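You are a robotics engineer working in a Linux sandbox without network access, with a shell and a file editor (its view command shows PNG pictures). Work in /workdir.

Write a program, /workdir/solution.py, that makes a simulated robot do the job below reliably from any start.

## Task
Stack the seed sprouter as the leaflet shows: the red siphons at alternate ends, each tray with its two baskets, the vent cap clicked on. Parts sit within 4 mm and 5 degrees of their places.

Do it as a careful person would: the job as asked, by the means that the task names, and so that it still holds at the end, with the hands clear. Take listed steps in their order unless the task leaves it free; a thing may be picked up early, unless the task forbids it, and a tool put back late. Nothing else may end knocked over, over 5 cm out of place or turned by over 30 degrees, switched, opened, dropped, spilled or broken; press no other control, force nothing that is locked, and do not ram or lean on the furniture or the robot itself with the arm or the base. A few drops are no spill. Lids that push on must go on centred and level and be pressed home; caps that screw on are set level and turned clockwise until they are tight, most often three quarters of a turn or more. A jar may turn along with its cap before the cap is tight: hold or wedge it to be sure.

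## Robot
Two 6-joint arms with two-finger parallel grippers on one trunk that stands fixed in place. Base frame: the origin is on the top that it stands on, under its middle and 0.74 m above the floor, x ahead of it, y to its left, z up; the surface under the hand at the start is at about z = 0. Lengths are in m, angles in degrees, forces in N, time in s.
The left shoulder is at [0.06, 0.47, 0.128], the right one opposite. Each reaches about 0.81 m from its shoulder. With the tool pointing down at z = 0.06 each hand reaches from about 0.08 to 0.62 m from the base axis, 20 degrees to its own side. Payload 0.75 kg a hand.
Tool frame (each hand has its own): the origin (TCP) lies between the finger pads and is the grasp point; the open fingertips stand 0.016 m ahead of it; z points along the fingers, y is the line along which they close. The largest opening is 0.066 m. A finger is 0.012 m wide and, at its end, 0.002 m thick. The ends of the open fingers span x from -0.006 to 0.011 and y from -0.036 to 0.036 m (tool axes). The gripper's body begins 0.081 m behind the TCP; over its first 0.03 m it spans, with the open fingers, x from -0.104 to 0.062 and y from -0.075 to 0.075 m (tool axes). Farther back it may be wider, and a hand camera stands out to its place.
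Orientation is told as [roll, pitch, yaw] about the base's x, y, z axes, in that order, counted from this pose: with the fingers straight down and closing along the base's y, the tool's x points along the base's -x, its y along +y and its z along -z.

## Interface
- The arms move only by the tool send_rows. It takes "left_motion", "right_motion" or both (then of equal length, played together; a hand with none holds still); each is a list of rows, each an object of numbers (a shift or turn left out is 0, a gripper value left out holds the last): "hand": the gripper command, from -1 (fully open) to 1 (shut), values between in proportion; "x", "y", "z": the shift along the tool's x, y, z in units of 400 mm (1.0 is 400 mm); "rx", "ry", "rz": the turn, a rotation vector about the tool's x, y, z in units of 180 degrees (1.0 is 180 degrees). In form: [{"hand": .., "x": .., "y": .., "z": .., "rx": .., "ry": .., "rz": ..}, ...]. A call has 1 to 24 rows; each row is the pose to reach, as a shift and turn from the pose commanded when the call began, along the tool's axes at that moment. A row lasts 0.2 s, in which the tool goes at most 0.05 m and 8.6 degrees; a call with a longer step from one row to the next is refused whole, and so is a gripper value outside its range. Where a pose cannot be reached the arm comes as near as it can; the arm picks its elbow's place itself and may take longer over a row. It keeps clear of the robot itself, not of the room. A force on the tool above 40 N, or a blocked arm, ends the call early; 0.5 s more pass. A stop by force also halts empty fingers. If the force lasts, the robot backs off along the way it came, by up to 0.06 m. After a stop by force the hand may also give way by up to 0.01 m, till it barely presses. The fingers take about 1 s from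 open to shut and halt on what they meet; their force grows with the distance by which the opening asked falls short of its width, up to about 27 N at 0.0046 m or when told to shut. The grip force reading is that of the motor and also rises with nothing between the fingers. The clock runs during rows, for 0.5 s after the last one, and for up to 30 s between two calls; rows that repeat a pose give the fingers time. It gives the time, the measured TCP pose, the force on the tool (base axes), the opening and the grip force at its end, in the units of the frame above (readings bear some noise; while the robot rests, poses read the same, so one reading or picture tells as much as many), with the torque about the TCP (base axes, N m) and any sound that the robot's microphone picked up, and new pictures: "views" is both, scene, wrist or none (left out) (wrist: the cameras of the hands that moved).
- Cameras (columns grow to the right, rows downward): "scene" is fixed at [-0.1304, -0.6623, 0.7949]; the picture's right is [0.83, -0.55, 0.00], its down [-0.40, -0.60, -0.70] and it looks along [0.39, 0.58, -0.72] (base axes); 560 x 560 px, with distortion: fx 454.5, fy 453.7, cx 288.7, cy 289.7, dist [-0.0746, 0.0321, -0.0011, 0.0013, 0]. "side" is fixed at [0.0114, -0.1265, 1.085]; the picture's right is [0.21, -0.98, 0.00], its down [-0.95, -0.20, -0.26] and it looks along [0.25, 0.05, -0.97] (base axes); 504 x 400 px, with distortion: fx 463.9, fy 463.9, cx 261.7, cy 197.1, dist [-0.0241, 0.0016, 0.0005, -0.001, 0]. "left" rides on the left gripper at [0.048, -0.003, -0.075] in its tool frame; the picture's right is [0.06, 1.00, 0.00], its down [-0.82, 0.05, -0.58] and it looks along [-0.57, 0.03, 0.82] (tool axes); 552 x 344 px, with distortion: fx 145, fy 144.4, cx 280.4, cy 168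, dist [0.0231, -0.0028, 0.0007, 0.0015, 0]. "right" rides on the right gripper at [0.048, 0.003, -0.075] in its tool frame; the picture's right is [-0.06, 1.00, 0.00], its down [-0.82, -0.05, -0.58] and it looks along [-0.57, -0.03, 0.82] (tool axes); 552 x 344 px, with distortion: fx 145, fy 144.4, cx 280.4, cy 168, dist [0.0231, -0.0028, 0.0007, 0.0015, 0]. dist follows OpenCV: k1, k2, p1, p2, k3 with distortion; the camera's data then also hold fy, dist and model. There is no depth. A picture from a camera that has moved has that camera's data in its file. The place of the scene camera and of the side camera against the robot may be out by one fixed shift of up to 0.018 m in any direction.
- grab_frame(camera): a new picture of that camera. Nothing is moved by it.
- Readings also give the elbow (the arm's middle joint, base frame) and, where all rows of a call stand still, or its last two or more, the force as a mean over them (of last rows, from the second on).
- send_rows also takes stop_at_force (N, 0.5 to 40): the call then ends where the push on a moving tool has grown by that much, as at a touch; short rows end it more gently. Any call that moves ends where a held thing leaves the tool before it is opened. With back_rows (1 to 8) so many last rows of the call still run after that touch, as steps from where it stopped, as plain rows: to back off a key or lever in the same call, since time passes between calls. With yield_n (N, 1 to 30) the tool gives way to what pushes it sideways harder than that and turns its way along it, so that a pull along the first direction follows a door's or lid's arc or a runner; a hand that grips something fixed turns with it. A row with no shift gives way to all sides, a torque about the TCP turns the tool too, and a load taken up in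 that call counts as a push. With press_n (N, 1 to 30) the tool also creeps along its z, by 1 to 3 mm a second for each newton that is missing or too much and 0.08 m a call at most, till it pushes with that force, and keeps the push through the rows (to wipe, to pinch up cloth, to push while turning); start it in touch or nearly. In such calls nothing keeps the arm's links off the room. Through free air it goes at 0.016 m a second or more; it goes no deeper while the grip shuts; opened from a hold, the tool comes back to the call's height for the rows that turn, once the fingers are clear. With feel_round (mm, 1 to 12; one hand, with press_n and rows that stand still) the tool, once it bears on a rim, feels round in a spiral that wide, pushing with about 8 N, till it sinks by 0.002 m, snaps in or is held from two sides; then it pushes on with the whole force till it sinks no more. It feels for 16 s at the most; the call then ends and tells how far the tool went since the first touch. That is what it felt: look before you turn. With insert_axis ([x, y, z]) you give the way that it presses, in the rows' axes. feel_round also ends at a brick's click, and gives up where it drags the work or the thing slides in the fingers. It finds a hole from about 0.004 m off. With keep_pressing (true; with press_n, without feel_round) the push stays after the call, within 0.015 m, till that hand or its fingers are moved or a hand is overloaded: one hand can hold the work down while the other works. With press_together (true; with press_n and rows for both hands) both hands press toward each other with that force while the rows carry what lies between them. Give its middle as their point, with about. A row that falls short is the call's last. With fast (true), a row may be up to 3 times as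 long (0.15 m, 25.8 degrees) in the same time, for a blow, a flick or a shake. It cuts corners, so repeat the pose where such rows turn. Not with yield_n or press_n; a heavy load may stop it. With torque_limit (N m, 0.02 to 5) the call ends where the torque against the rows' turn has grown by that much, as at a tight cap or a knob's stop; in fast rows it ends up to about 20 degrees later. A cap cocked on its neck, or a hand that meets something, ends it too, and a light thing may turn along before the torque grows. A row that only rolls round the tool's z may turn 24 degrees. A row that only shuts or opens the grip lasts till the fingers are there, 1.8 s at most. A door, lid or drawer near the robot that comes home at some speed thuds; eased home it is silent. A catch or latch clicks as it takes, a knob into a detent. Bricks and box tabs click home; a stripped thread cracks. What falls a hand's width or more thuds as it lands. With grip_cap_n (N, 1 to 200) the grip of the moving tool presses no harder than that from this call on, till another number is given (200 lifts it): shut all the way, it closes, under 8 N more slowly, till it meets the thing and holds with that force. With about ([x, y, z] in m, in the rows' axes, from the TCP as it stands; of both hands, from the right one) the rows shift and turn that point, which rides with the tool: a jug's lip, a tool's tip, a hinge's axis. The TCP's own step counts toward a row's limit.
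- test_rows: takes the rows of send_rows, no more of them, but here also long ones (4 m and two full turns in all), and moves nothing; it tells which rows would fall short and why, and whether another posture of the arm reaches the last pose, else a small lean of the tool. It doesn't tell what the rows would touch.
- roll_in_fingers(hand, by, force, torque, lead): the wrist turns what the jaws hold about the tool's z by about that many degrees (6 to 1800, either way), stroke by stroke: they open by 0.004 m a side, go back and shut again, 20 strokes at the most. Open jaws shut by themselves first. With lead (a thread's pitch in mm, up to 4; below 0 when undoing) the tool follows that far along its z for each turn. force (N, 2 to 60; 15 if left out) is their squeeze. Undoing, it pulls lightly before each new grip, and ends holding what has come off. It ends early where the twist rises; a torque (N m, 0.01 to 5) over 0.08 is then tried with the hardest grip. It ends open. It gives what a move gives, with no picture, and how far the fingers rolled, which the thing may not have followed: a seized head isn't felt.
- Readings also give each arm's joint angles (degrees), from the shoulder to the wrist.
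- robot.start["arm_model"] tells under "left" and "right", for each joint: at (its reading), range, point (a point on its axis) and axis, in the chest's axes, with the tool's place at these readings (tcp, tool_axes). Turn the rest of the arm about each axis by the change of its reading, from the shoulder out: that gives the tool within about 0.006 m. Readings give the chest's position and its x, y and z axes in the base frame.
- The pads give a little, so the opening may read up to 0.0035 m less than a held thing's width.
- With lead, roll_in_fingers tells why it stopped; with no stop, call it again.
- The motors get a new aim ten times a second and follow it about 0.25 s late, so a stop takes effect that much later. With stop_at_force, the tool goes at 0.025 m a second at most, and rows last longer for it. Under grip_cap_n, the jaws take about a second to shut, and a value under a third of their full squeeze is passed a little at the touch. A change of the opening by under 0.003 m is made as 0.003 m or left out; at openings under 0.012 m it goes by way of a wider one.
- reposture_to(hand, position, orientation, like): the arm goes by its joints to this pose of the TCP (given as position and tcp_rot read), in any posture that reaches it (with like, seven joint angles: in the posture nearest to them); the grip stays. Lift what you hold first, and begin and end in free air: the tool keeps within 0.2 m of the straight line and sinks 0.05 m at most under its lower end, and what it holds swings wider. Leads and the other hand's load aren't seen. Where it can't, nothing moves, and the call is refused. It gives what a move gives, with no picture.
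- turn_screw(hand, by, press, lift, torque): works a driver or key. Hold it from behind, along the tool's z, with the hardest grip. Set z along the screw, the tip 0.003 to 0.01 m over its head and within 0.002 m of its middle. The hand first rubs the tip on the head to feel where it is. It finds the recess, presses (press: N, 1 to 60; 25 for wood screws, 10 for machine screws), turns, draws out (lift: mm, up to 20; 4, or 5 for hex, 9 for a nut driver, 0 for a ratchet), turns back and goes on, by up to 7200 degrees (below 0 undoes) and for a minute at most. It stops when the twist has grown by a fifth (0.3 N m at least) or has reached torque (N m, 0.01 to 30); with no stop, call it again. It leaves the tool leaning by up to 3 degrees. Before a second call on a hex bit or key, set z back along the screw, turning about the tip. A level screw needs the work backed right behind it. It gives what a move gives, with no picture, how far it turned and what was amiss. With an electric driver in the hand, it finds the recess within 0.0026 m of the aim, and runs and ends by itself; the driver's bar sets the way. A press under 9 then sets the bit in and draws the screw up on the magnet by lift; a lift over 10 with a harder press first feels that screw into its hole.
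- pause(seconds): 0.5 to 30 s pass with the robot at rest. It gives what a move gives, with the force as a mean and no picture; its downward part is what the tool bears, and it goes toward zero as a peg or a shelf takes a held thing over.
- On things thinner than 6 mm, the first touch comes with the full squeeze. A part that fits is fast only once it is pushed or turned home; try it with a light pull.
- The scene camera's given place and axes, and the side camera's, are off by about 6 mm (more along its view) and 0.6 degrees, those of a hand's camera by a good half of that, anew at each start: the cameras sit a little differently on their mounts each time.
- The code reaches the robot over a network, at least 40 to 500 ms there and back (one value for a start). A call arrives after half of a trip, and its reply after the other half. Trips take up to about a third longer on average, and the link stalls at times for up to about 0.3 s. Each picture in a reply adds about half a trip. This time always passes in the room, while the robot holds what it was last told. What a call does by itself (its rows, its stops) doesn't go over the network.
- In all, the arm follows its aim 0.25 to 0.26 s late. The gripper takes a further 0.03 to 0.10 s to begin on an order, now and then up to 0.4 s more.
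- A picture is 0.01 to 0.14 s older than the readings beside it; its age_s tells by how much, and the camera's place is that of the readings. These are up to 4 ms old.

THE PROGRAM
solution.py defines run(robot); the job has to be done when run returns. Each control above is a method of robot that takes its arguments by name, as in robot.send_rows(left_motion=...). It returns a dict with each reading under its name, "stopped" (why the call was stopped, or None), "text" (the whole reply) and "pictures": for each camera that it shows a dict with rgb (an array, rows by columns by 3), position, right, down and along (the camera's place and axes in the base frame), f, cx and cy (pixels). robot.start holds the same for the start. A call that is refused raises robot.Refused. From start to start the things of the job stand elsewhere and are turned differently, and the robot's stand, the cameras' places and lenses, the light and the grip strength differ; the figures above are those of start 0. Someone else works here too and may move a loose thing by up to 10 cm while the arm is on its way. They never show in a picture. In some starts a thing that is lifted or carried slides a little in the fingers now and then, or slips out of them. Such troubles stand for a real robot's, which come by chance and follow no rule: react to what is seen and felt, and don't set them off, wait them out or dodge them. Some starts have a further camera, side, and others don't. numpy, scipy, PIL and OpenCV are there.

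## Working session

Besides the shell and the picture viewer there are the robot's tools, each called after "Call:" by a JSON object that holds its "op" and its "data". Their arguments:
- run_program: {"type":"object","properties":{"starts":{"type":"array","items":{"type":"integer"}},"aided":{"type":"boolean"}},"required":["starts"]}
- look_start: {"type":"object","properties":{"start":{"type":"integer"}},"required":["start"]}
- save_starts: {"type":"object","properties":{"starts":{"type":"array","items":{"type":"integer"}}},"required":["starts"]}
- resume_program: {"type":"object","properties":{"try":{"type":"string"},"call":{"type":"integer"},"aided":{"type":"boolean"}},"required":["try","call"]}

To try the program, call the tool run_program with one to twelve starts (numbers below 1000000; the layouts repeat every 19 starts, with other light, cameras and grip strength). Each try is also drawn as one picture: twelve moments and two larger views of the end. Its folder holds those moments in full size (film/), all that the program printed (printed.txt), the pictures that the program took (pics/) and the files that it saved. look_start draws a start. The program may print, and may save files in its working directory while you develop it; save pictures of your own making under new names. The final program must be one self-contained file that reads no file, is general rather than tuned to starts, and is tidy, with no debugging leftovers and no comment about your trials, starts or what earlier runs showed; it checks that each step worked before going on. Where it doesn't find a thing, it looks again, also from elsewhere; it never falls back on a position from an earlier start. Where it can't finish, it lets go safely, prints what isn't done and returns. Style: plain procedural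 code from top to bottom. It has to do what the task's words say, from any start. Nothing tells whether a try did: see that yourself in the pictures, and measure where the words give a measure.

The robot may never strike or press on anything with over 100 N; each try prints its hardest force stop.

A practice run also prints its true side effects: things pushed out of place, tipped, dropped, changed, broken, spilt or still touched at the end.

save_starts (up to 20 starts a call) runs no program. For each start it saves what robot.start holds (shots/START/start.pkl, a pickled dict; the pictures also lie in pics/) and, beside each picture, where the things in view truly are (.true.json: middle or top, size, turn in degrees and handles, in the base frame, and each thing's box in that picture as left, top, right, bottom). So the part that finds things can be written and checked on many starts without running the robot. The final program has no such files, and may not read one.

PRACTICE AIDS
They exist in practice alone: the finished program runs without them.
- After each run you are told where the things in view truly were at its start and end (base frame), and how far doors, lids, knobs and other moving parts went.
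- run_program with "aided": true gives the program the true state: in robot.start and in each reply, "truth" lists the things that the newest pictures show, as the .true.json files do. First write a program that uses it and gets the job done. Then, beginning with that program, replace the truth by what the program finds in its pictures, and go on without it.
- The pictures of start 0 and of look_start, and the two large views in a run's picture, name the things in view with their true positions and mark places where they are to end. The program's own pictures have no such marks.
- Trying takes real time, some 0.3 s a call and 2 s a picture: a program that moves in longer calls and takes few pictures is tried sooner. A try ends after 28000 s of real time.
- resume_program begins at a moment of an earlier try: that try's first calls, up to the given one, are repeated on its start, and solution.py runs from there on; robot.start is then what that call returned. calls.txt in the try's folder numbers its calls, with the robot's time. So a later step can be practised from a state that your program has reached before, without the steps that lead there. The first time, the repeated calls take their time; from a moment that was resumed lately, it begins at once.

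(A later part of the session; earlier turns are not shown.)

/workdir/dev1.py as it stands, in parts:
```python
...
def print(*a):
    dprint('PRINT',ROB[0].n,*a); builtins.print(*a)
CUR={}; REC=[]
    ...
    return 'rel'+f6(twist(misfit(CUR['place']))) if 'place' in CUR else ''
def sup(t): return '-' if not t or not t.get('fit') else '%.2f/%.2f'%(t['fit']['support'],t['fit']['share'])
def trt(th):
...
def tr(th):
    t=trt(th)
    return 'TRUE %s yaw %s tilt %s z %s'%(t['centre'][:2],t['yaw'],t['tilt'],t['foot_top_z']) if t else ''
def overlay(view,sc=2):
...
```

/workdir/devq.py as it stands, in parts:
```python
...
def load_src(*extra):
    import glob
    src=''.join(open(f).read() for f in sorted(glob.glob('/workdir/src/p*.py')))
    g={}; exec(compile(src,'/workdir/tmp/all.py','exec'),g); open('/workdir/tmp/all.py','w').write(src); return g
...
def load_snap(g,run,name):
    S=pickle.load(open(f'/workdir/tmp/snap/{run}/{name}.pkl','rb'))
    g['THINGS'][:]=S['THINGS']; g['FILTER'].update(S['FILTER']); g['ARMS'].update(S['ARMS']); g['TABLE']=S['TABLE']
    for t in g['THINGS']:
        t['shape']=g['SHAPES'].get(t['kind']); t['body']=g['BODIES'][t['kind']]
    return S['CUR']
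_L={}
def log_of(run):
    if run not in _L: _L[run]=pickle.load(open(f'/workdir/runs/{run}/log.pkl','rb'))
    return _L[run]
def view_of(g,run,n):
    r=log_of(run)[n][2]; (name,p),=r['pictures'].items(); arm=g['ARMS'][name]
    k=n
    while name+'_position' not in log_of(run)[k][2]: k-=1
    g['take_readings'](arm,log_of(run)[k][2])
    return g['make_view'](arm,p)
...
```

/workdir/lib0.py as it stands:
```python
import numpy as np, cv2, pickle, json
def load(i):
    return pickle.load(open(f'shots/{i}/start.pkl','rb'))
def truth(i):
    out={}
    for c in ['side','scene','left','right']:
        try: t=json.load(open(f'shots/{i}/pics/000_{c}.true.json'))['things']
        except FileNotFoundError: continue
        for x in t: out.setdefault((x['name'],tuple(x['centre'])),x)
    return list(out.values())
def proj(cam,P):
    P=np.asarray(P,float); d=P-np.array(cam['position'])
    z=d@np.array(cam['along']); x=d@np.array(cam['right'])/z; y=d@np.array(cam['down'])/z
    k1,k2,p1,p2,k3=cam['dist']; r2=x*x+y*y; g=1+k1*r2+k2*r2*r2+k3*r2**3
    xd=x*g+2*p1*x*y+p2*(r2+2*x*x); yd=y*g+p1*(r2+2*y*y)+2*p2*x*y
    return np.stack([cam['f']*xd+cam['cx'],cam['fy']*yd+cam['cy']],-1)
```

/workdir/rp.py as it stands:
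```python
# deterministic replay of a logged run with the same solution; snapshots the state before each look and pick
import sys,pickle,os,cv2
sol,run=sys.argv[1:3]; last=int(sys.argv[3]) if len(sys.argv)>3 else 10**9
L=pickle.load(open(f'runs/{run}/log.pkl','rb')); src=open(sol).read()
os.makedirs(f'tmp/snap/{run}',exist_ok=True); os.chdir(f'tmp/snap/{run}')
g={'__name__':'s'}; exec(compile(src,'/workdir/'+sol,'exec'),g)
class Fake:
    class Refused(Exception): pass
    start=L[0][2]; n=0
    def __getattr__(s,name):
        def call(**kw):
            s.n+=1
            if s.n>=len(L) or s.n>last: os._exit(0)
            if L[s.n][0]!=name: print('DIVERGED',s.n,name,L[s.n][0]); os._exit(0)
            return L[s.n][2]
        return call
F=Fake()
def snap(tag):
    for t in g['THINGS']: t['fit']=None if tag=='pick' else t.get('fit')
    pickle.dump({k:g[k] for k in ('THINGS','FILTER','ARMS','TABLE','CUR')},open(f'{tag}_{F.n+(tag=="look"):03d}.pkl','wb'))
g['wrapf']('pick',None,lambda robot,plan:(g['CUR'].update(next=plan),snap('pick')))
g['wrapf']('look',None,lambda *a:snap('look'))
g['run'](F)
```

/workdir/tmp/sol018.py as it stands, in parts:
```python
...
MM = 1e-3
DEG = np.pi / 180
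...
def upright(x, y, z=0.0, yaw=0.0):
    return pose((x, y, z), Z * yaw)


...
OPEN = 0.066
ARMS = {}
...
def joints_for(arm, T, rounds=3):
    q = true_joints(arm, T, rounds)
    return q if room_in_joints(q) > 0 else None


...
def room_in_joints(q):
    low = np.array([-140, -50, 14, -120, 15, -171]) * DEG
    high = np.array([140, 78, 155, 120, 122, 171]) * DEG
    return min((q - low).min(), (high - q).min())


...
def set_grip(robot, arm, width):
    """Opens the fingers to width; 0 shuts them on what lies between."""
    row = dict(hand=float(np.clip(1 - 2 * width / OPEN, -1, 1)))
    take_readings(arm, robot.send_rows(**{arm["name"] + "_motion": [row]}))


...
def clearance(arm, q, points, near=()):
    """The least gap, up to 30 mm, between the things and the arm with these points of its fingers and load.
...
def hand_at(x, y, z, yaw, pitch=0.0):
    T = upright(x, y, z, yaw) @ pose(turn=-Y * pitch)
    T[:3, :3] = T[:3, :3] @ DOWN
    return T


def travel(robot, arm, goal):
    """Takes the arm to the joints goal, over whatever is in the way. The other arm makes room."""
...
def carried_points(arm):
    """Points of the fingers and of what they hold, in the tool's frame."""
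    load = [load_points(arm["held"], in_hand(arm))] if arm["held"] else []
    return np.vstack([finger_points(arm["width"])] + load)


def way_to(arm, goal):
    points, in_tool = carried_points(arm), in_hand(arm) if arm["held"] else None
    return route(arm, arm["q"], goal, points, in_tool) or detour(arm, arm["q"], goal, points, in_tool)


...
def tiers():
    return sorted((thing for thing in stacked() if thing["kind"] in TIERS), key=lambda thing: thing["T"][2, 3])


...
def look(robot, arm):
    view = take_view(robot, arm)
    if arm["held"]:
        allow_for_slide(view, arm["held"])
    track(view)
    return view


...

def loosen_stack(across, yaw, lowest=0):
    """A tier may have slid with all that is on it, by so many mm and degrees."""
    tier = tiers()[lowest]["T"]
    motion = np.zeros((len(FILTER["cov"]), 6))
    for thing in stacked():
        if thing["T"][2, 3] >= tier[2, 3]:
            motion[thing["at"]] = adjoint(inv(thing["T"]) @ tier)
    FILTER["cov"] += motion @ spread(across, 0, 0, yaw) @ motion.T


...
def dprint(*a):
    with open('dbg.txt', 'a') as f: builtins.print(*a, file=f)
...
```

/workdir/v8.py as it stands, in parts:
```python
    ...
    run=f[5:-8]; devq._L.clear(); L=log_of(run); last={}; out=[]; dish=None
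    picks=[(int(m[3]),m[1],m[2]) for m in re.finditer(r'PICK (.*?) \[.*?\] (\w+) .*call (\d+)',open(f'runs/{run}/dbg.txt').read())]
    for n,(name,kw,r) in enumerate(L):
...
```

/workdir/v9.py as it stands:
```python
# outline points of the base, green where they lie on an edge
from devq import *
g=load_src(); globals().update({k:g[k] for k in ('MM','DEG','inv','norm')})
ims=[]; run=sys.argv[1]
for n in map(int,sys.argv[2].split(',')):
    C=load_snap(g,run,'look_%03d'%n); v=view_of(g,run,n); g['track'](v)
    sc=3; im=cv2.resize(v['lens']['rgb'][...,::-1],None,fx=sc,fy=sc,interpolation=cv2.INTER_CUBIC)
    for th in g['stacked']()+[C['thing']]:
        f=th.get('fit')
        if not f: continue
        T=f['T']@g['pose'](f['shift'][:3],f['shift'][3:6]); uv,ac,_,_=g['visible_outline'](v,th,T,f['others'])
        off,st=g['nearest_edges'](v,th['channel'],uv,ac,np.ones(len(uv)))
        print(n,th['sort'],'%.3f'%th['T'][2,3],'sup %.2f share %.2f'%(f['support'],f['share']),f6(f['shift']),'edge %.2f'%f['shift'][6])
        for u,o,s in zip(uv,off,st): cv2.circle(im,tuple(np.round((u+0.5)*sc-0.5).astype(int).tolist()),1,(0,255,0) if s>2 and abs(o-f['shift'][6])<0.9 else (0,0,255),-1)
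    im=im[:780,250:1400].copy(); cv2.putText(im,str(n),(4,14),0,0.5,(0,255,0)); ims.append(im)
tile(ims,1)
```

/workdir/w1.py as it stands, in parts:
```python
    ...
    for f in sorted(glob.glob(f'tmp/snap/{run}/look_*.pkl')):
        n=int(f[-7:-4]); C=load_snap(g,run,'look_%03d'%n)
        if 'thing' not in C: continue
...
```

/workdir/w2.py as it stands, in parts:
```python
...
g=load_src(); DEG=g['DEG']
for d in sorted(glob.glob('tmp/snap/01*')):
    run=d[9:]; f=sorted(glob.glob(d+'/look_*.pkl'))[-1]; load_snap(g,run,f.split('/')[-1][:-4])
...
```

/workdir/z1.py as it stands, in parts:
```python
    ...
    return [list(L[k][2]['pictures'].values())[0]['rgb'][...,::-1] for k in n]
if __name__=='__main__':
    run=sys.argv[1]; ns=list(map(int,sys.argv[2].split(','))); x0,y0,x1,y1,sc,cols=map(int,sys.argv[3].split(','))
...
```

Call:
{"op": "run_program", "data": {"starts": [52,53,54,56], "aided": true}}

```text
start 52: the program ran to its end; ended at 1038 s after 567 calls; force stops 0; side effects: none; picture: runs/018_start52/film.png
truly, at the start (base frame, m): sprouter dish middle [0.272, -0.082, 0.026], turned -93.0 degrees; sprouter tray middle [0.135, 0.122, 0.023], turned -17.0 degrees; siphon cap middle [0.135, -0.042, 0.015], turned 69.0 degrees; green seed basket middle [0.479, 0.226, 0.015], turned 151.0 degrees; green seed basket middle [0.42, 0.105, 0.015], turned -12.0 degrees; sprouter tray middle [0.203, -0.307, 0.023], turned -83.0 degrees; siphon cap middle [0.168, -0.084, 0.015], turned -173.0 degrees; orange seed basket middle [0.411, -0.005, 0.015], turned -103.0 degrees; orange seed basket middle [0.402, -0.131, 0.015], turned 4.0 degrees; sprouter tray middle [0.296, 0.148, 0.023], turned -88.0 degrees; siphon cap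 middle [0.161, -0.178, 0.015], turned 148.0 degrees; purple seed basket middle [0.42, -0.245, 0.015], turned -1.0 degrees; purple seed basket middle [0.327, -0.46, 0.015], turned -123.0 degrees; sprouter lid middle [0.327, -0.29, 0.014], turned -90.0 degrees; vent cap middle [0.073, -0.225, 0.011], turned 180.0 degrees; sprouter leaflet middle [0.58, -0.359, 0.133], turned -92.0 degrees
truly, at the end (base frame, m): sprouter dish middle [0.272, -0.082, 0.026], turned -93.0 degrees; sprouter tray middle [0.273, -0.081, 0.152], turned -93.0 degrees; siphon cap middle [0.276, -0.019, 0.112], turned 131.0 degrees; green seed basket middle [0.273, -0.089, 0.071], turned 87.0 degrees; green seed basket middle [0.277, -0.026, 0.071], turned 87.0 degrees; sprouter tray middle [0.273, -0.082, 0.111], turned 87.0 degrees; siphon cap middle [0.269, -0.146, 0.071], turned -71.0 degrees; orange seed basket middle [0.273, -0.075, 0.112], turned 86.0 degrees; orange seed basket middle [0.27, -0.138, 0.112], turned 87.0 degrees; sprouter tray middle [0.273, -0.082, 0.07], turned -93.0 degrees; siphon cap middle [0.269, -0.145, 0.153], turned -3.0 degrees; purple seed basket middle [0.277, -0.025, 0.153], turned 87.0 degrees; purple seed basket middle [0.273, -0.089, 0.153], turned 87.0 degrees; sprouter lid middle [0.273, -0.08, 0.184], turned 87.0 degrees; vent cap middle [0.273, -0.08, 0.191], turned 31.0 degrees; sprouter leaflet middle [0.58, -0.359, 0.133], turned -92.0 degrees
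the tray is not where it was; trying again
the fingers did not close on the tray; trying again
the tray lies the other way round; trying again
the tray is not where it was; trying again
The sprouter is stacked.

start 53: the program ran to its end; ended at 937 s after 574 calls; force stops 0; side effects: none; picture: runs/018_start53/film.png
truly, at the start (base frame, m): sprouter dish middle [0.311, -0.027, 0.026], turned -96.0 degrees; sprouter tray middle [0.255, 0.2, 0.023], turned -90.0 degrees; siphon cap middle [0.122, 0.098, 0.015], turned 173.0 degrees; green seed basket middle [0.483, 0.374, 0.015], turned -17.0 degrees; green seed basket middle [0.565, 0.186, 0.015], turned -71.0 degrees; sprouter tray middle [0.246, -0.255, 0.023], turned -75.0 degrees; siphon cap middle [0.169, 0.085, 0.015], turned 118.0 degrees; orange seed basket middle [0.457, 0.003, 0.015], turned -20.0 degrees; orange seed basket middle [0.463, -0.093, 0.015], turned -95.0 degrees; sprouter tray middle [0.407, 0.203, 0.023], turned -91.0 degrees; siphon cap middle [0.176, 0.007, 0.015], turned -142.0 degrees; purple seed basket middle [0.496, -0.19, 0.015], turned 6.0 degrees; purple seed basket middle [0.498, -0.343, 0.015], turned -1.0 degrees; sprouter lid middle [0.377, -0.24, 0.014], turned -90.0 degrees; vent cap middle [0.157, -0.078, 0.011], turned 177.0 degrees; sprouter leaflet middle [0.645, -0.292, 0.133], turned -91.0 degrees
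truly, at the end (base frame, m): sprouter dish middle [0.311, -0.027, 0.026], turned -96.0 degrees; sprouter tray middle [0.314, -0.025, 0.152], turned -96.0 degrees; siphon cap middle [0.319, 0.037, 0.112], turned 74.0 degrees; green seed basket middle [0.318, 0.029, 0.071], turned 85.0 degrees; green seed basket middle [0.311, -0.034, 0.071], turned -96.0 degrees; sprouter tray middle [0.313, -0.026, 0.111], turned 84.0 degrees; siphon cap middle [0.308, -0.088, 0.153], turned -83.0 degrees; orange seed basket middle [0.313, -0.019, 0.112], turned 84.0 degrees; orange seed basket middle [0.309, -0.081, 0.112], turned 84.0 degrees; sprouter tray middle [0.312, -0.027, 0.07], turned -96.0 degrees; siphon cap middle [0.306, -0.089, 0.071], turned -52.0 degrees; purple seed basket middle [0.32, 0.031, 0.153], turned 85.0 degrees; purple seed basket middle [0.314, -0.032, 0.153], turned 84.0 degrees; sprouter lid middle [0.314, -0.025, 0.184], turned 84.0 degrees; vent cap middle [0.314, -0.025, 0.191], turned -68.0 degrees
The sprouter is stacked.

start 54: the program ran to its end; ended at 982 s after 513 calls; force stops 0; side effects: none; picture: runs/018_start54/film.png
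truly, at the start (base frame, m): sprouter dish middle [0.31, 0.022, 0.026], turned -90.0 degrees; sprouter tray middle [0.135, 0.255, 0.023], turned -63.0 degrees; siphon cap middle [0.209, 0.116, 0.015], turned 42.0 degrees; green seed basket middle [0.466, 0.344, 0.015], turned -11.0 degrees; green seed basket middle [0.406, 0.183, 0.015], turned 0.0 degrees; sprouter tray middle [0.189, -0.241, 0.023], turned 106.0 degrees; siphon cap middle [0.219, 0.004, 0.015], turned -123.0 degrees; orange seed basket middle [0.511, 0.083, 0.015], turned 56.0 degrees; orange seed basket middle [0.431, -0.027, 0.015], turned 0.0 degrees; sprouter tray middle [0.289, 0.256, 0.023], turned -91.0 degrees; siphon cap middle [0.095, 0.111, 0.015], turned 82.0 degrees; purple seed basket middle [0.385, -0.136, 0.015], turned -90.0 degrees; purple seed basket middle [0.43, -0.241, 0.015], turned 86.0 degrees; sprouter lid middle [0.375, -0.356, 0.014], turned -167.0 degrees; vent cap middle [0.165, -0.058, 0.011], turned -58.0 degrees; sprouter leaflet middle [0.599, -0.232, 0.133], turned -90.0 degrees
truly, at the end (base frame, m): sprouter dish middle [0.311, 0.022, 0.026], turned -90.0 degrees; sprouter tray middle [0.311, 0.023, 0.152], turned -90.0 degrees; siphon cap middle [0.311, -0.041, 0.153], turned -34.0 degrees; green seed basket middle [0.311, 0.015, 0.071], turned 90.0 degrees; green seed basket middle [0.312, 0.079, 0.071], turned -90.0 degrees; sprouter tray middle [0.31, 0.023, 0.111], turned 90.0 degrees; siphon cap middle [0.311, -0.041, 0.071], turned 148.0 degrees; orange seed basket middle [0.31, 0.029, 0.112], turned -90.0 degrees; orange seed basket middle [0.312, -0.032, 0.112], turned 90.0 degrees; sprouter tray middle [0.311, 0.022, 0.07], turned -90.0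 degrees; siphon cap middle [0.311, 0.086, 0.112], turned -21.0 degrees; purple seed basket middle [0.311, 0.078, 0.153], turned -90.0 degrees; purple seed basket middle [0.311, 0.015, 0.153], turned 90.0 degrees; sprouter lid middle [0.311, 0.022, 0.184], turned 90.0 degrees; vent cap middle [0.311, 0.022, 0.191], turned -175.0 degrees; sprouter leaflet middle [0.599, -0.232, 0.133], turned -90.0 degrees
the orange basket is not where it was; trying again
The sprouter is stacked.

start 56: the program ran to its end; ended at 866 s after 559 calls; force stops 0; side effects: none; picture: runs/018_start56/film.png
truly, at the start (base frame, m): sprouter dish middle [0.324, -0.019, 0.026], turned -93.0 degrees; sprouter tray middle [0.124, 0.159, 0.023], turned 87.0 degrees; siphon cap middle [0.216, 0.017, 0.015], turned -110.0 degrees; green seed basket middle [0.565, 0.299, 0.015], turned -16.0 degrees; green seed basket middle [0.569, 0.168, 0.015], turned 124.0 degrees; sprouter tray middle [0.09, -0.191, 0.023], turned -164.0 degrees; siphon cap middle [0.212, 0.068, 0.015], turned 86.0 degrees; orange seed basket middle [0.493, 0.045, 0.015], turned 120.0 degrees; orange seed basket middle [0.468, -0.059, 0.015], turned -60.0 degrees; sprouter tray middle [0.354, 0.208, 0.023], turned -101.0 degrees; siphon cap middle [0.206, -0.031, 0.015], turned -71.0 degrees; purple seed basket middle [0.44, -0.188, 0.015], turned -2.0 degrees; purple seed basket middle [0.473, -0.357, 0.015], turned 2.0 degrees; sprouter lid middle [0.333, -0.263, 0.014], turned 102.0 degrees; vent cap middle [0.126, -0.056, 0.011], turned 112.0 degrees; sprouter leaflet middle [0.641, -0.349, 0.133], turned -86.0 degrees
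truly, at the end (base frame, m): sprouter dish middle [0.324, -0.019, 0.026], turned -93.0 degrees; sprouter tray middle [0.325, -0.019, 0.152], turned -94.0 degrees; siphon cap middle [0.321, -0.083, 0.071], turned -147.0 degrees; green seed basket middle [0.329, 0.035, 0.071], turned 87.0 degrees; green seed basket middle [0.323, -0.027, 0.071], turned 86.0 degrees; sprouter tray middle [0.325, -0.019, 0.111], turned 86.0 degrees; siphon cap middle [0.329, 0.044, 0.112], turned -174.0 degrees; orange seed basket middle [0.326, -0.013, 0.112], turned 85.0 degrees; orange seed basket middle [0.321, -0.075, 0.112], turned -94.0 degrees; sprouter tray middle [0.325, -0.019, 0.07], turned -93.0 degrees; siphon cap middle [0.32, -0.083, 0.153], turned -168.0 degrees; purple seed basket middle [0.328, 0.038, 0.153], turned -94.0 degrees; purple seed basket middle [0.323, -0.028, 0.153], turned 86.0 degrees; sprouter lid middle [0.324, -0.018, 0.184], turned -94.0 degrees; vent cap middle [0.324, -0.018, 0.191], turned 51.0 degrees
the tray is not where it was; trying again
The sprouter is stacked.
```

```bash
cd /workdir; for s in 52 53 54 56; do echo == $s; sed -n '/DONE vent cap True/,$p' runs/018_start$s/dbg.txt | cut -c1-260; done
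```

```text
== 52
  DONE vent cap True
   side 527 right sup ['0.97/0.56', '-', '0.71/0.12', '-', '0.05/0.32'] est [[0.4, -0.4], [0.6, -1.4], [0.2, -2.3], [0.8, -3.5]] true [[1.0, 0.0], [1.0, 0.0], [1.0, -1.0], [2.0, -2.0]] [272. -82.]
   side 530 right sup ['0.86/0.56', '0.00/0.06', '1.00/0.13', '0.74/0.16', '0.88/0.68'] est [[0.5, -0.4], [0.8, -1.3], [1.2, -2.0], [1.2, -3.2]] true [[1.0, 0.0], [1.0, 0.0], [1.0, -1.0], [2.0, -2.0]] [272. -82.]
   side 534 left sup ['0.84/0.58', '1.00/0.13', '1.00/0.13', '1.00/0.12', '1.00/0.66'] est [[0.2, -0.2], [0.4, -1.1], [0.7, -1.5], [0.8, -3.1]] true [[1.0, 0.0], [1.0, 0.0], [1.0, -1.0], [2.0, -2.0]] [272. -82.]
   side 537 left sup ['0.75/0.60', '0.27/0.10', '0.05/0.10', '-', '0.04/0.33'] est [[0.2, -0.2], [0.4, -1.1], [0.7, -1.5], [0.8, -3.1]] true [[1.0, 0.0], [1.0, 0.0], [1.0, -1.0], [2.0, -2.0]] [272. -82.]
LEAN [ 0.85 -3.03 -0.  ] call 537
NUDGE [-0.99  3.51  0.  ] call 537
   side 543 right sup ['1.00/0.25', '-', '-', '1.00/0.31', '0.97/0.85'] est [[0.3, -0.2], [0.5, -1.0], [1.0, -1.5], [0.8, -2.7]] true [[1.0, 0.0], [1.0, 0.0], [1.0, -1.0], [2.0, -2.0]] [272. -82.]
   side 545 right sup ['1.00/0.31', '-', '-', '1.00/0.33', '0.96/0.77'] est [[0.3, -0.1], [0.5, -0.9], [1.1, -1.2], [0.7, -2.5]] true [[1.0, 0.0], [1.0, 0.0], [1.0, -1.0], [2.0, -2.0]] [272. -82.]
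   settle 1 [ -0.7   0.1  -0.4 |  0.1   0.1  -0.3] -> [  0.2  -0.5  -0.4 | -0.1  -0.2  -0.2]
   grip 30.0
   side 554 right sup ['0.97/0.57', '-', '0.92/0.11', '-', '0.04/0.33'] est [[0.4, 0.1], [0.6, -0.6], [1.2, 0.3], [0.6, 0.1]] true [[1.0, 0.0], [1.0, 0.0], [1.0, 1.0], [1.0, 2.0]] [272. -82.]
   side 557 right sup ['0.84/0.61', '0.74/0.14', '1.00/0.10', '0.68/0.14', '0.97/0.34'] est [[0.3, -0.3], [-0.2, -1.0], [0.5, -0.2], [-0.6, -0.5]] true [[1.0, 0.0], [1.0, 0.0], [1.0, 1.0], [1.0, 2.0]] [272. -82.]
   side 561 left sup ['0.84/0.61', '1.00/0.13', '1.00/0.16', '1.00/0.15', '1.00/0.41'] est [[0.3, -0.2], [-0.4, -0.7], [0.1, 0.5], [-0.8, -0.1]] true [[1.0, 0.0], [1.0, 0.0], [1.0, 1.0], [1.0, 2.0]] [272. -82.]
   side 564 left sup ['0.81/0.61', '0.05/0.13', '0.10/0.10', '-', '0.04/0.31'] est [[0.3, -0.2], [-0.3, -0.7], [0.2, 0.6], [-0.6, -0.0]] true [[1.0, 0.0], [1.0, 0.0], [1.0, 1.0], [1.0, 2.0]] [272. -82.]
LEAN [-0.61 -0.01 -0.  ] call 564
PRINT 567 The sprouter is stacked.
END t 1038.2 calls 567 cpu 226.10080301
== 53
  DONE vent cap True
   side 561 right sup ['1.00/0.62', '0.82/0.15', '0.84/0.17', '-', '0.05/0.32'] est [[-0.8, -0.2], [0.8, -0.1], [1.0, 0.2], [-0.2, 0.2]] true [[1.0, 0.0], [2.0, 1.0], [3.0, 2.0], [3.0, 2.0]] [311. -27.]
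   side 564 right sup ['0.83/0.60', '1.00/0.14', '1.00/0.22', '0.62/0.17', '0.99/0.67'] est [[-0.2, -0.0], [1.5, -0.1], [1.9, 0.1], [0.8, 0.5]] true [[1.0, 0.0], [2.0, 1.0], [3.0, 2.0], [3.0, 2.0]] [311. -27.]
   side 568 left sup ['0.93/0.43', '-', '1.00/0.09', '0.95/0.39', '0.61/0.67'] est [[-0.2, 0.0], [1.5, -0.0], [1.9, 0.2], [1.1, 0.6]] true [[1.0, 0.0], [2.0, 1.0], [3.0, 2.0], [3.0, 2.0]] [311. -27.]
   side 571 left sup ['0.86/0.55', '-', '0.02/0.11', '-', '0.00/0.34'] est [[-0.2, 0.1], [1.4, 0.0], [1.9, 0.3], [1.0, 0.7]] true [[1.0, 0.0], [2.0, 1.0], [3.0, 2.0], [3.0, 2.0]] [311. -27.]
LEAN [1.05 0.73 0.  ] call 571
PRINT 574 The sprouter is stacked.
END t 936.6 calls 574 cpu 208.67142123
== 54
  DONE vent cap True
   side 473 left sup ['0.87/0.53', '-', '1.00/0.23', '1.00/0.37', '0.96/0.67'] est [[0.5, 0.4], [0.7, 0.9], [-0.6, 0.6], [-1.9, 1.2]] true [[0.0, 0.0], [-1.0, 1.0], [-1.0, 1.0], [-1.0, 1.0]] [311.  22.]
   side 476 left sup ['0.94/0.56', '-', '0.81/0.11', '-', '0.00/0.30'] est [[0.3, -0.0], [0.3, 0.0], [-0.8, -0.0], [-1.9, 0.7]] true [[0.0, 0.0], [-1.0, 1.0], [-1.0, 1.0], [-1.0, 1.0]] [311.  22.]
   side 482 right sup ['0.92/0.56', '-', '1.00/0.11', '-', '0.05/0.33'] est [[0.3, 0.1], [0.4, 0.3], [-0.7, 0.0], [-1.8, 0.6]] true [[0.0, 0.0], [-1.0, 1.0], [-1.0, 1.0], [-1.0, 1.0]] [311.  22.]
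   side 485 right sup ['0.96/0.63', '1.00/0.13', '1.00/0.14', '0.73/0.18', '1.00/0.57'] est [[0.1, 0.2], [-0.1, 0.3], [-0.6, 0.6], [-2.0, 1.0]] true [[0.0, 0.0], [-1.0, 1.0], [-1.0, 1.0], [-1.0, 1.0]] [311.  22.]
LEAN [-1.93  1.04 -0.  ] call 485
NUDGE [ 2.37 -1.28  0.  ] call 485
   side 489 left sup ['-', '-', '-', '1.00/0.28', '0.94/0.85'] est [[0.2, 0.2], [-0.1, 0.3], [-0.5, 0.7], [-1.8, 0.3]] true [[0.0, 0.0], [-1.0, 1.0], [-1.0, 1.0], [-1.0, 1.0]] [311.  22.]
   side 491 left sup ['-', '-', '-', '1.00/0.20', '1.00/0.65'] est [[0.2, 0.2], [-0.1, 0.3], [-0.4, 0.7], [-1.8, 0.1]] true [[0.0, 0.0], [-1.0, 1.0], [-1.0, 1.0], [-1.0, 1.0]] [311.  22.]
   settle 1 [  0.7   0.1  -0.0 |  0.1  -0.3  -0.0] -> [ -0.2   0.1   0.5 |  0.1  -0.1  -0.1]
   grip 31.0
   side 499 left sup ['0.86/0.55', '-', '-', '0.89/0.37', '0.97/0.69'] est [[0.4, 0.5], [0.3, 0.8], [0.1, 1.4], [-0.6, 0.6]] true [[0.0, 0.0], [-1.0, 1.0], [0.0, 1.0], [0.0, 0.0]] [311.  22.]
   side 502 left sup ['1.00/0.56', '-', '0.69/0.11', '-', '0.00/0.30'] est [[0.2, -0.0], [0.0, -0.2], [0.2, 0.9], [-0.3, 0.5]] true [[0.0, 0.0], [-1.0, 1.0], [0.0, 1.0], [0.0, 0.0]] [311.  22.]
   side 508 right sup ['0.83/0.56', '-', '1.00/0.12', '-', '0.06/0.34'] est [[0.1, 0.1], [-0.2, 0.1], [0.4, 0.9], [0.0, 0.1]] true [[0.0, 0.0], [-1.0, 1.0], [0.0, 1.0], [0.0, 0.0]] [311.  22.]
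   side 511 right sup ['0.97/0.61', '1.00/0.14', '-', '0.73/0.28', '0.99/0.69'] est [[-0.5, 0.4], [-0.4, 0.3], [0.5, 1.0], [0.1, 0.4]] true [[0.0, 0.0], [-1.0, 1.0], [0.0, 1.0], [0.0, 0.0]] [311.  22.]
LEAN [0.15 0.38 0.  ] call 511
PRINT 513 The sprouter is stacked.
END t 982.0 calls 513 cpu 199.622058728
== 56
  DONE vent cap True
   side 546 right sup ['1.00/0.61', '0.53/0.10', '-', '0.00/0.00', '0.07/0.36'] est [[0.3, 0.4], [-0.6, 1.0], [-0.1, -0.3], [-0.7, 0.6]] true [[1.0, 0.0], [1.0, 0.0], [1.0, 0.0], [0.0, 1.0]] [324. -19.]
   side 549 right sup ['0.82/0.61', '1.00/0.14', '-', '0.83/0.31', '0.95/0.64'] est [[-0.3, -0.1], [-1.0, 0.4], [-0.2, -0.9], [-1.2, 0.3]] true [[1.0, 0.0], [1.0, 0.0], [1.0, 0.0], [0.0, 1.0]] [324. -19.]
   side 553 left sup ['0.88/0.47', '-', '0.79/0.14', '0.89/0.40', '0.70/0.71'] est [[-0.1, -0.1], [-0.4, 0.6], [-0.2, -0.4], [-1.0, 0.6]] true [[1.0, 0.0], [1.0, 0.0], [1.0, 0.0], [0.0, 1.0]] [324. -19.]
   side 556 left sup ['1.00/0.55', '-', '0.43/0.09', '-', '0.00/0.34'] est [[-0.0, 0.0], [-0.3, 0.7], [0.0, -0.2], [-0.7, 1.1]] true [[1.0, 0.0], [1.0, 0.0], [1.0, 0.0], [0.0, 1.0]] [324. -19.]
LEAN [-0.7   1.15 -0.  ] call 556
PRINT 559 The sprouter is stacked.
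END t 866.4 calls 559 cpu 203.172918963
```

```bash
cd /workdir; export OMP_NUM_THREADS=1; for s in 52 53; do python rp.py tmp/sol018.py 018_start$s & done; wait; python v9.py 018_start53 561,564; cp tmp/a.png tmp/b.png;  python v9.py 018_start53 568,571
```

```text
The sprouter is stacked.
the tray is not where it was; trying again
the fingers did not close on the tray; trying again
the tray lies the other way round; trying again
the tray is not where it was; trying again
The sprouter is stacked.Traceback (most recent call last):
  File "/workdir/v9.py", line 8, in <module>
    for th in g['stacked']()+[C['thing']]:
                              ~^^^^^^^^^
KeyError: 'thing'
Traceback (most recent call last):
  File "/workdir/v9.py", line 8, in <module>
    for th in g['stacked']()+[C['thing']]:
                              ~^^^^^^^^^
KeyError: 'thing'
```

```bash
cd /workdir; export OMP_NUM_THREADS=1; sed -i "s/g\['stacked'\]()+\[C\['thing'\]\]/g['stacked']()+([C['thing']] if 'thing' in C else [])/; s/im=im\[:780,250:1400\].copy()/im=im[:780,450:1250].copy()/; s/tile(ims,1)/tile(ims,2)/" v9.py; python v9.py 018_start53 561,564,568,571
```

```text
561 lid 0.170 sup 0.05 share 0.32 [  1.9  -1.7  -0.2 | -0.7   0.3   0.2] edge 0.02
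561 tray 0.047 sup 0.82 share 0.15 [  2.9  -1.0  -0.6 |  0.0   0.1   0.1] edge -0.13
561 dish -0.000 sup 1.00 share 0.62 [  3.4  -0.9  -0.1 |  0.5   0.2  -0.1] edge 0.13
561 vent cap 0.181 sup 1.00 share 0.45 [ -0.8   1.6   1.9 | -0.4   0.4   0.3] edge 0.08
561 tray 0.087 sup 0.84 share 0.17 [ -4.2   1.6   0.1 | -0.2   0.4   0.1] edge 0.18
564 lid 0.170 sup 0.99 share 0.67 [ -0.2   1.2   0.7 |  0.2  -0.7  -0.2] edge 0.10
564 tray 0.047 sup 1.00 share 0.14 [  0.1   1.0   0.6 | -0.0   0.1  -0.5] edge 0.31
564 dish -0.000 sup 0.83 share 0.60 [ -0.0   0.2   0.3 |  0.7  -1.2  -0.4] edge 0.08
564 tray 0.129 sup 0.62 share 0.17 [  0.7   1.3   0.6 |  0.2  -0.1  -0.2] edge 0.22
564 vent cap 0.180 sup 0.83 share 0.45 [ -0.5  -1.2  -0.6 |  0.9   0.6  -0.2] edge -0.22
564 tray 0.087 sup 1.00 share 0.22 [ -0.8  -1.2   0.9 | -0.1  -0.5  -0.2] edge 0.36
568 lid 0.170 sup 0.61 share 0.67 [ -1.7  -0.6   0.2 | -0.1   0.9  -0.1] edge 0.28
568 dish -0.000 sup 0.93 share 0.43 [ -1.2  -1.4  -0.2 |  0.1  -0.3   0.0] edge -0.00
568 tray 0.129 sup 0.95 share 0.39 [ -2.1  -0.9   0.5 | -0.8   0.9   0.0] edge 0.42
568 vent cap 0.180 sup 1.00 share 0.43 [  1.5   0.5  -0.6 | -0.1  -0.4  -0.1] edge -0.12
568 tray 0.087 sup 1.00 share 0.09 [  1.7   1.1   0.3 | -0.1  -0.3   0.0] edge 0.25
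571 lid 0.170 sup 0.00 share 0.34 [ -0.1  -0.2   1.5 |  0.0  -1.4  -0.0] edge 0.36
571 dish -0.000 sup 0.86 share 0.55 [  1.1  -0.0   1.5 |  0.4  -0.2  -0.3] edge 0.15
571 vent cap 0.180 sup 0.51 share 0.41 [  0.2  -0.2   1.6 | -0.0   0.7   0.1] edge 0.40
571 tray 0.087 sup 0.02 share 0.11 [ -0.5  -0.3   1.1 | -0.1   0.2  -0.1] edge -0.02
```

View /workdir/tmp/a.png

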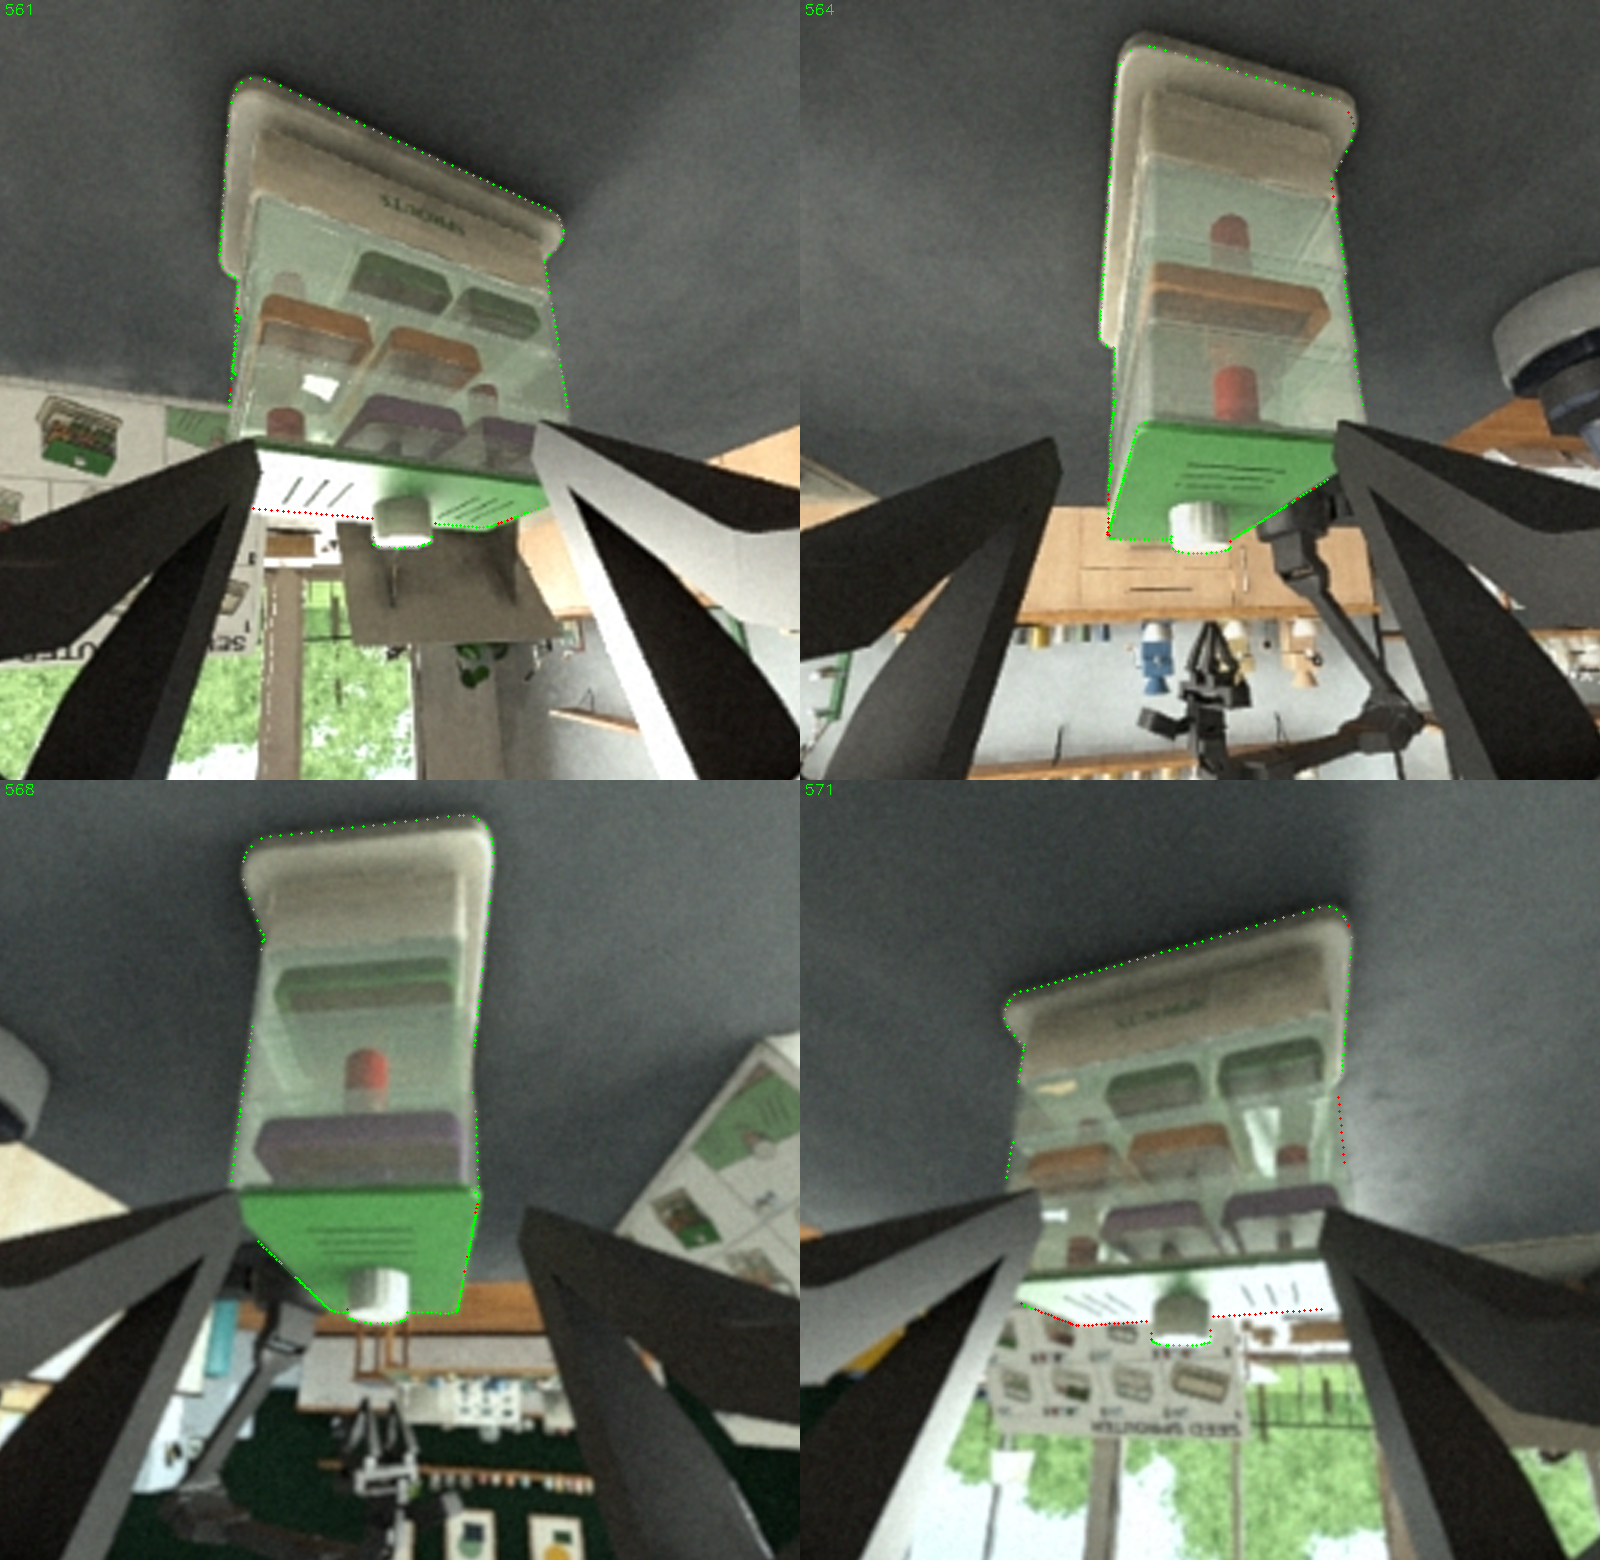

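```bash
cd /workdir; export OMP_NUM_THREADS=1; (for s in 11 12 13 14 15; do python rp.py tmp/sol017.py 017_start$s; done; python rp.py tmp/sol018.py 018_start54 ) >/dev/null & (for s in 16 18 19 20 24; do python rp.py tmp/sol017.py 017_start$s; done; python rp.py tmp/sol018.py 018_start56) > /dev/null; wait; ls tmp/snap
```

```text
Still running in the background as job /tmp/bash_jobs.1000/b7203e51857b (pid 6953).
```

```bash
cd /workdir; ps aux | grep rp.py | head; ls tmp/snap; df -h . | tail -1
```

```text
agent     7474  0.0  0.0   4320  2676 ?        S    02:26   0:00 grep rp.py
015_start0
015_start1
015_start17
015_start5
016_start10
016_start2
016_start3
016_start4
016_start6
016_start7
016_start8
016_start9
017_start11
017_start12
017_start13
017_start14
017_start15
017_start16
017_start18
017_start19
017_start20
017_start24
018_start52
018_start53
018_start54
018_start56
/dev/vda        252G   14G   69G  17% /
```

```bash
cd /workdir; export OMP_NUM_THREADS=1; cat > w3.py <<'EOF'
from devq import *
import glob,devq,re
g=load_src()
def true_at(L,n):
    tt={}
    for name,kw,r in L[:n+1]:
        if r.get('pictures'):
            for t in r.get('truth',[]):
                z=round(t['foot_top_z'][0]*1e3); k={('sprouter dish',0):'D',('sprouter tray',47):'T1',('sprouter tray',88):'T2',('sprouter tray',129):'T3',('sprouter lid',170):'L'}.get((t['name'],z))
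                if k: tt[k]=np.array(t['centre'][:2])*1e3
    return tt
if __name__=='__main__':
  E=[]
  for d in sorted(glob.glob('tmp/snap/01*')):
    run=d[9:]; devq._L.clear(); L=log_of(run); txt=open(f'runs/{run}/dbg.txt').read()
    ns=[int(x) for x in re.findall(r'look (\d+)',txt[txt.rindex('PICK vent cap'):])]
    n=ns[-1]; C=load_snap(g,run,'look_%03d'%n); C['thing']['placed']=True
    for k in range(1,5): g['loosen_stack'](0.8,0.3,k)
    v=view_of(g,run,n); g['track'](v); T=g['tiers'](); tt=true_at(L,n)
    est=(T[-1]['T'][:2,3]-T[0]['T'][:2,3])*1e3; tr=tt['L']-tt['D']; E.append(est-tr)
    J=np.zeros((3,len(g['FILTER']['cov']))); J[:,T[-1]['at']][:,:3]=T[-1]['T'][:3,:3]; J[:,T[0]['at']][:,:3]=-T[0]['T'][:3,:3]
    print(run,v['arm']['name'],est,tr,est-tr,'sd',np.sqrt(np.diag(J@g['FILTER']['cov']@J.T))[:2]*1e3,['%.2f/%.2f'%(t['fit']['support'],t['fit']['share']) if t['fit'] else '-' for t in T])
  print(np.mean(E,0),np.std(E,0))
EOF
python w3.py
```

```text
015_start0 right [-1.3   2.18] [0. 3.] [-1.3  -0.82] sd [1.05 1.14] ['-', '-', '-', '-', '0.97/0.69']
015_start1 left [ 1.42 -0.79] [ 3. -1.] [-1.58  0.21] sd [1.04 1.07] ['-', '-', '-', '-', '0.99/0.75']
015_start17 left [-0.46 -0.63] [ 3. -3.] [-3.46  2.37] sd [0.96 1.03] ['-', '-', '-', '1.00/0.27', '1.00/0.70']
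015_start5 right [-1.99 -0.42] [ 1. -2.] [-2.99  1.58] sd [0.93 0.95] ['-', '-', '-', '1.00/0.20', '1.00/0.78']
016_start10 left [-2.87  0.04] [ 2. -1.] [-4.87  1.04] sd [0.93 0.95] ['-', '-', '-', '0.95/0.44', '1.00/0.80']
016_start2 right [-2.02  0.39] [-2.  2.] [-0.02 -1.61] sd [0.92 0.95] ['-', '-', '-', '1.00/0.50', '1.00/0.76']
016_start3 right [ 1.38 -0.38] [3. 0.] [-1.62 -0.38] sd [1.03 1.05] ['-', '-', '-', '-', '1.00/0.76']
016_start4 right [-1.35  1.85] [0. 2.] [-1.35 -0.15] sd [1.03 1.04] ['-', '-', '-', '-', '0.98/0.80']
016_start6 right [-0.38 -0.55] [ 0. -2.] [-0.38  1.45] sd [0.53 0.65] ['1.00/0.18', '-', '1.00/0.08', '-', '0.93/0.52']
016_start7 right [0.04 2.8 ] [-1.  3.] [ 1.04 -0.2 ] sd [1.03 1.05] ['-', '-', '-', '-', '0.88/0.76']
016_start8 right [-0.87 -0.62] [1. 3.] [-1.87 -3.62] sd [0.98 1.02] ['-', '-', '-', '-', '0.85/0.68']
016_start9 right [0.77 0.07] [3. 3.] [-2.23 -2.93] sd [0.99 1.03] ['-', '-', '-', '-', '0.89/0.68']
017_start11 right [-1.87 -2.84] [-1. -2.] [-0.87 -0.84] sd [0.48 0.51] ['1.00/0.25', '-', '-', '0.95/0.28', '0.95/0.51']
017_start12 right [0.16 1.43] [0. 1.] [0.16 0.43] sd [0.52 0.8 ] ['1.00/0.16', '-', '-', '-', '0.98/0.74']
017_start13 left [1.14 0.66] [ 3. -1.] [-1.86  1.66] sd [1.04 1.05] ['-', '-', '-', '-', '0.91/0.80']
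017_start14 right [-3.37  2.4 ] [-2.  3.] [-1.37 -0.6 ] sd [0.49 0.53] ['1.00/0.23', '-', '-', '1.00/0.28', '0.92/0.84']
017_start15 right [ 0.32 -2.51] [ 3. -3.] [-2.68  0.49] sd [0.92 0.93] ['-', '-', '-', '1.00/0.36', '0.93/0.81']
017_start16 left [ 1.21 -1.68] [ 2. -2.] [-0.79  0.32] sd [1.06 1.06] ['-', '-', '-', '-', '0.87/0.81']
017_start18 right [0.14 2.76] [0. 3.] [ 0.14 -0.24] sd [0.48 0.68] ['1.00/0.22', '-', '1.00/0.07', '0.79/0.08', '0.97/0.65']
017_start19 right [2.79 0.82] [3. 1.] [-0.21 -0.18] sd [0.51 0.73] ['1.00/0.22', '-', '-', '-', '0.99/0.79']
017_start20 left [-0.11  2.54] [2. 2.] [-2.11  0.54] sd [1.03 1.05] ['-', '-', '-', '-', '0.97/0.77']
017_start24 right [ 1.97 -0.89] [3. 0.] [-1.03 -0.89] sd [1.03 1.04] ['-', '-', '-', '-', '1.00/0.79']
018_start52 right [ 0.42 -2.33] [ 2. -2.] [-1.58 -0.33] sd [0.47 0.52] ['1.00/0.26', '-', '0.48/0.09', '-', '0.92/0.84']
018_start53 right [0.53 0.37] [3. 2.] [-2.47 -1.63] sd [0.91 0.94] ['-', '-', '-', '1.00/0.50', '0.96/0.79']
018_start54 left [-0.76  0.13] [-1.  1.] [ 0.24 -0.87] sd [1.05 1.05] ['-', '-', '-', '-', '0.95/0.78']
018_start56 right [-1.12 -0.51] [0. 1.] [-1.12 -1.51] sd [1.06 1.09] ['-', '-', '-', '-', '0.94/0.67']
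[-1.39 -0.26] [1.27 1.33]
```

```bash
cd /workdir; export OMP_NUM_THREADS=1; cat > dev2.py <<'EOF'

def many_views(robot):
    CUR.clear(); CUR.update(straight=1)
    for lowest in range(len(tiers())): loosen_stack(0.8, 0.3, lowest)
    dish = tiers()[0]
    for arm in sorted(ARMS.values(), key=lambda arm: arm["resting"]):
        set_grip(robot, arm, OPEN)
        for bearing, c, h, p in VIEWS:
            cam = hand_at(0, 0, 0, 0, p * DEG) @ arm["mount"]
            T = upright(*dish["T"][:3, 3], -arm["side"] * bearing * DEG) @ hand_at(-c - cam[0, 3], 0, h - cam[2, 3], 0, p * DEG)
            q = joints_for(arm, T)
            if q is not None and clearance(arm, q, carried_points(arm)) > 15 * MM and way_to(arm, q):
                dprint('VIEW', bearing, c, h, p, round(room_in_joints(q) / DEG))
                if robot: travel(robot, arm, q); look(robot, arm)
            else: dprint('NOVIEW', bearing, c, h, p)
VIEWS = [(90, 0.14, 0.33, 20), (90, 0.17, 0.30, 27), (130, 0.14, 0.32, 20), (55, 0.15, 0.32, 22), (10, 0.11, 0.32, 20), (10, 0.14, 0.30, 26)]
straighten = many_views
EOF
cat > w2.py <<'EOF'
from devq import *
import glob
g=load_src(); DEG=g['DEG']; out=[]
g.update(CUR={},dprint=lambda *a:out.append(a[-1] if a[0]=='VIEW' else None)); exec(open('dev2.py').read(),g); g['set_grip']=lambda r,a,w:a.update(width=w)
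for d in sorted(glob.glob('tmp/snap/01[56]*')):
    run=d[9:]; f=sorted(glob.glob(d+'/look_*.pkl'))[-1]; load_snap(g,run,f.split('/')[-1][:-4]); out.clear()
    g['many_views'](None); print(run,out)
EOF
python w2.py
```

```text
015_start0 [43, 52, 27, 49, 28, 33, 40, 53, 22, 45, 18, 27]
015_start1 [43, 53, 26, 52, 35, 41, 26, 48, None, 39, None, 3]
015_start17 [42, 53, 23, 50, 30, 37, 40, 53, 11, 48, 17, 31]
015_start5 [36, 47, 13, 47, 29, 37, 32, 49, None, 47, 7, 26]
016_start10 [40, 51, 22, 49, 30, 36, 35, 50, 0, 44, 4, 23]
016_start2 [37, 50, 9, 48, 25, 35, 36, 49, None, 46, 16, 32]
016_start3 [36, 48, 9, 48, 29, 37, 31, 50, None, 45, 1, 24]
016_start4 [42, 53, 24, 49, 28, 34, 37, 50, 17, 45, 22, 29]
016_start6 [34, 46, None, 48, 31, 40, 14, 39, None, 36, None, 10]
016_start7 [34, 46, None, 47, 25, 36, 28, 48, None, 44, None, 22]
016_start8 [35, 47, None, 47, 24, 36, 28, 46, None, 44, 2, 25]
016_start9 [37, 49, 6, 49, 28, 38, 32, 51, None, 46, 2, 24]
```

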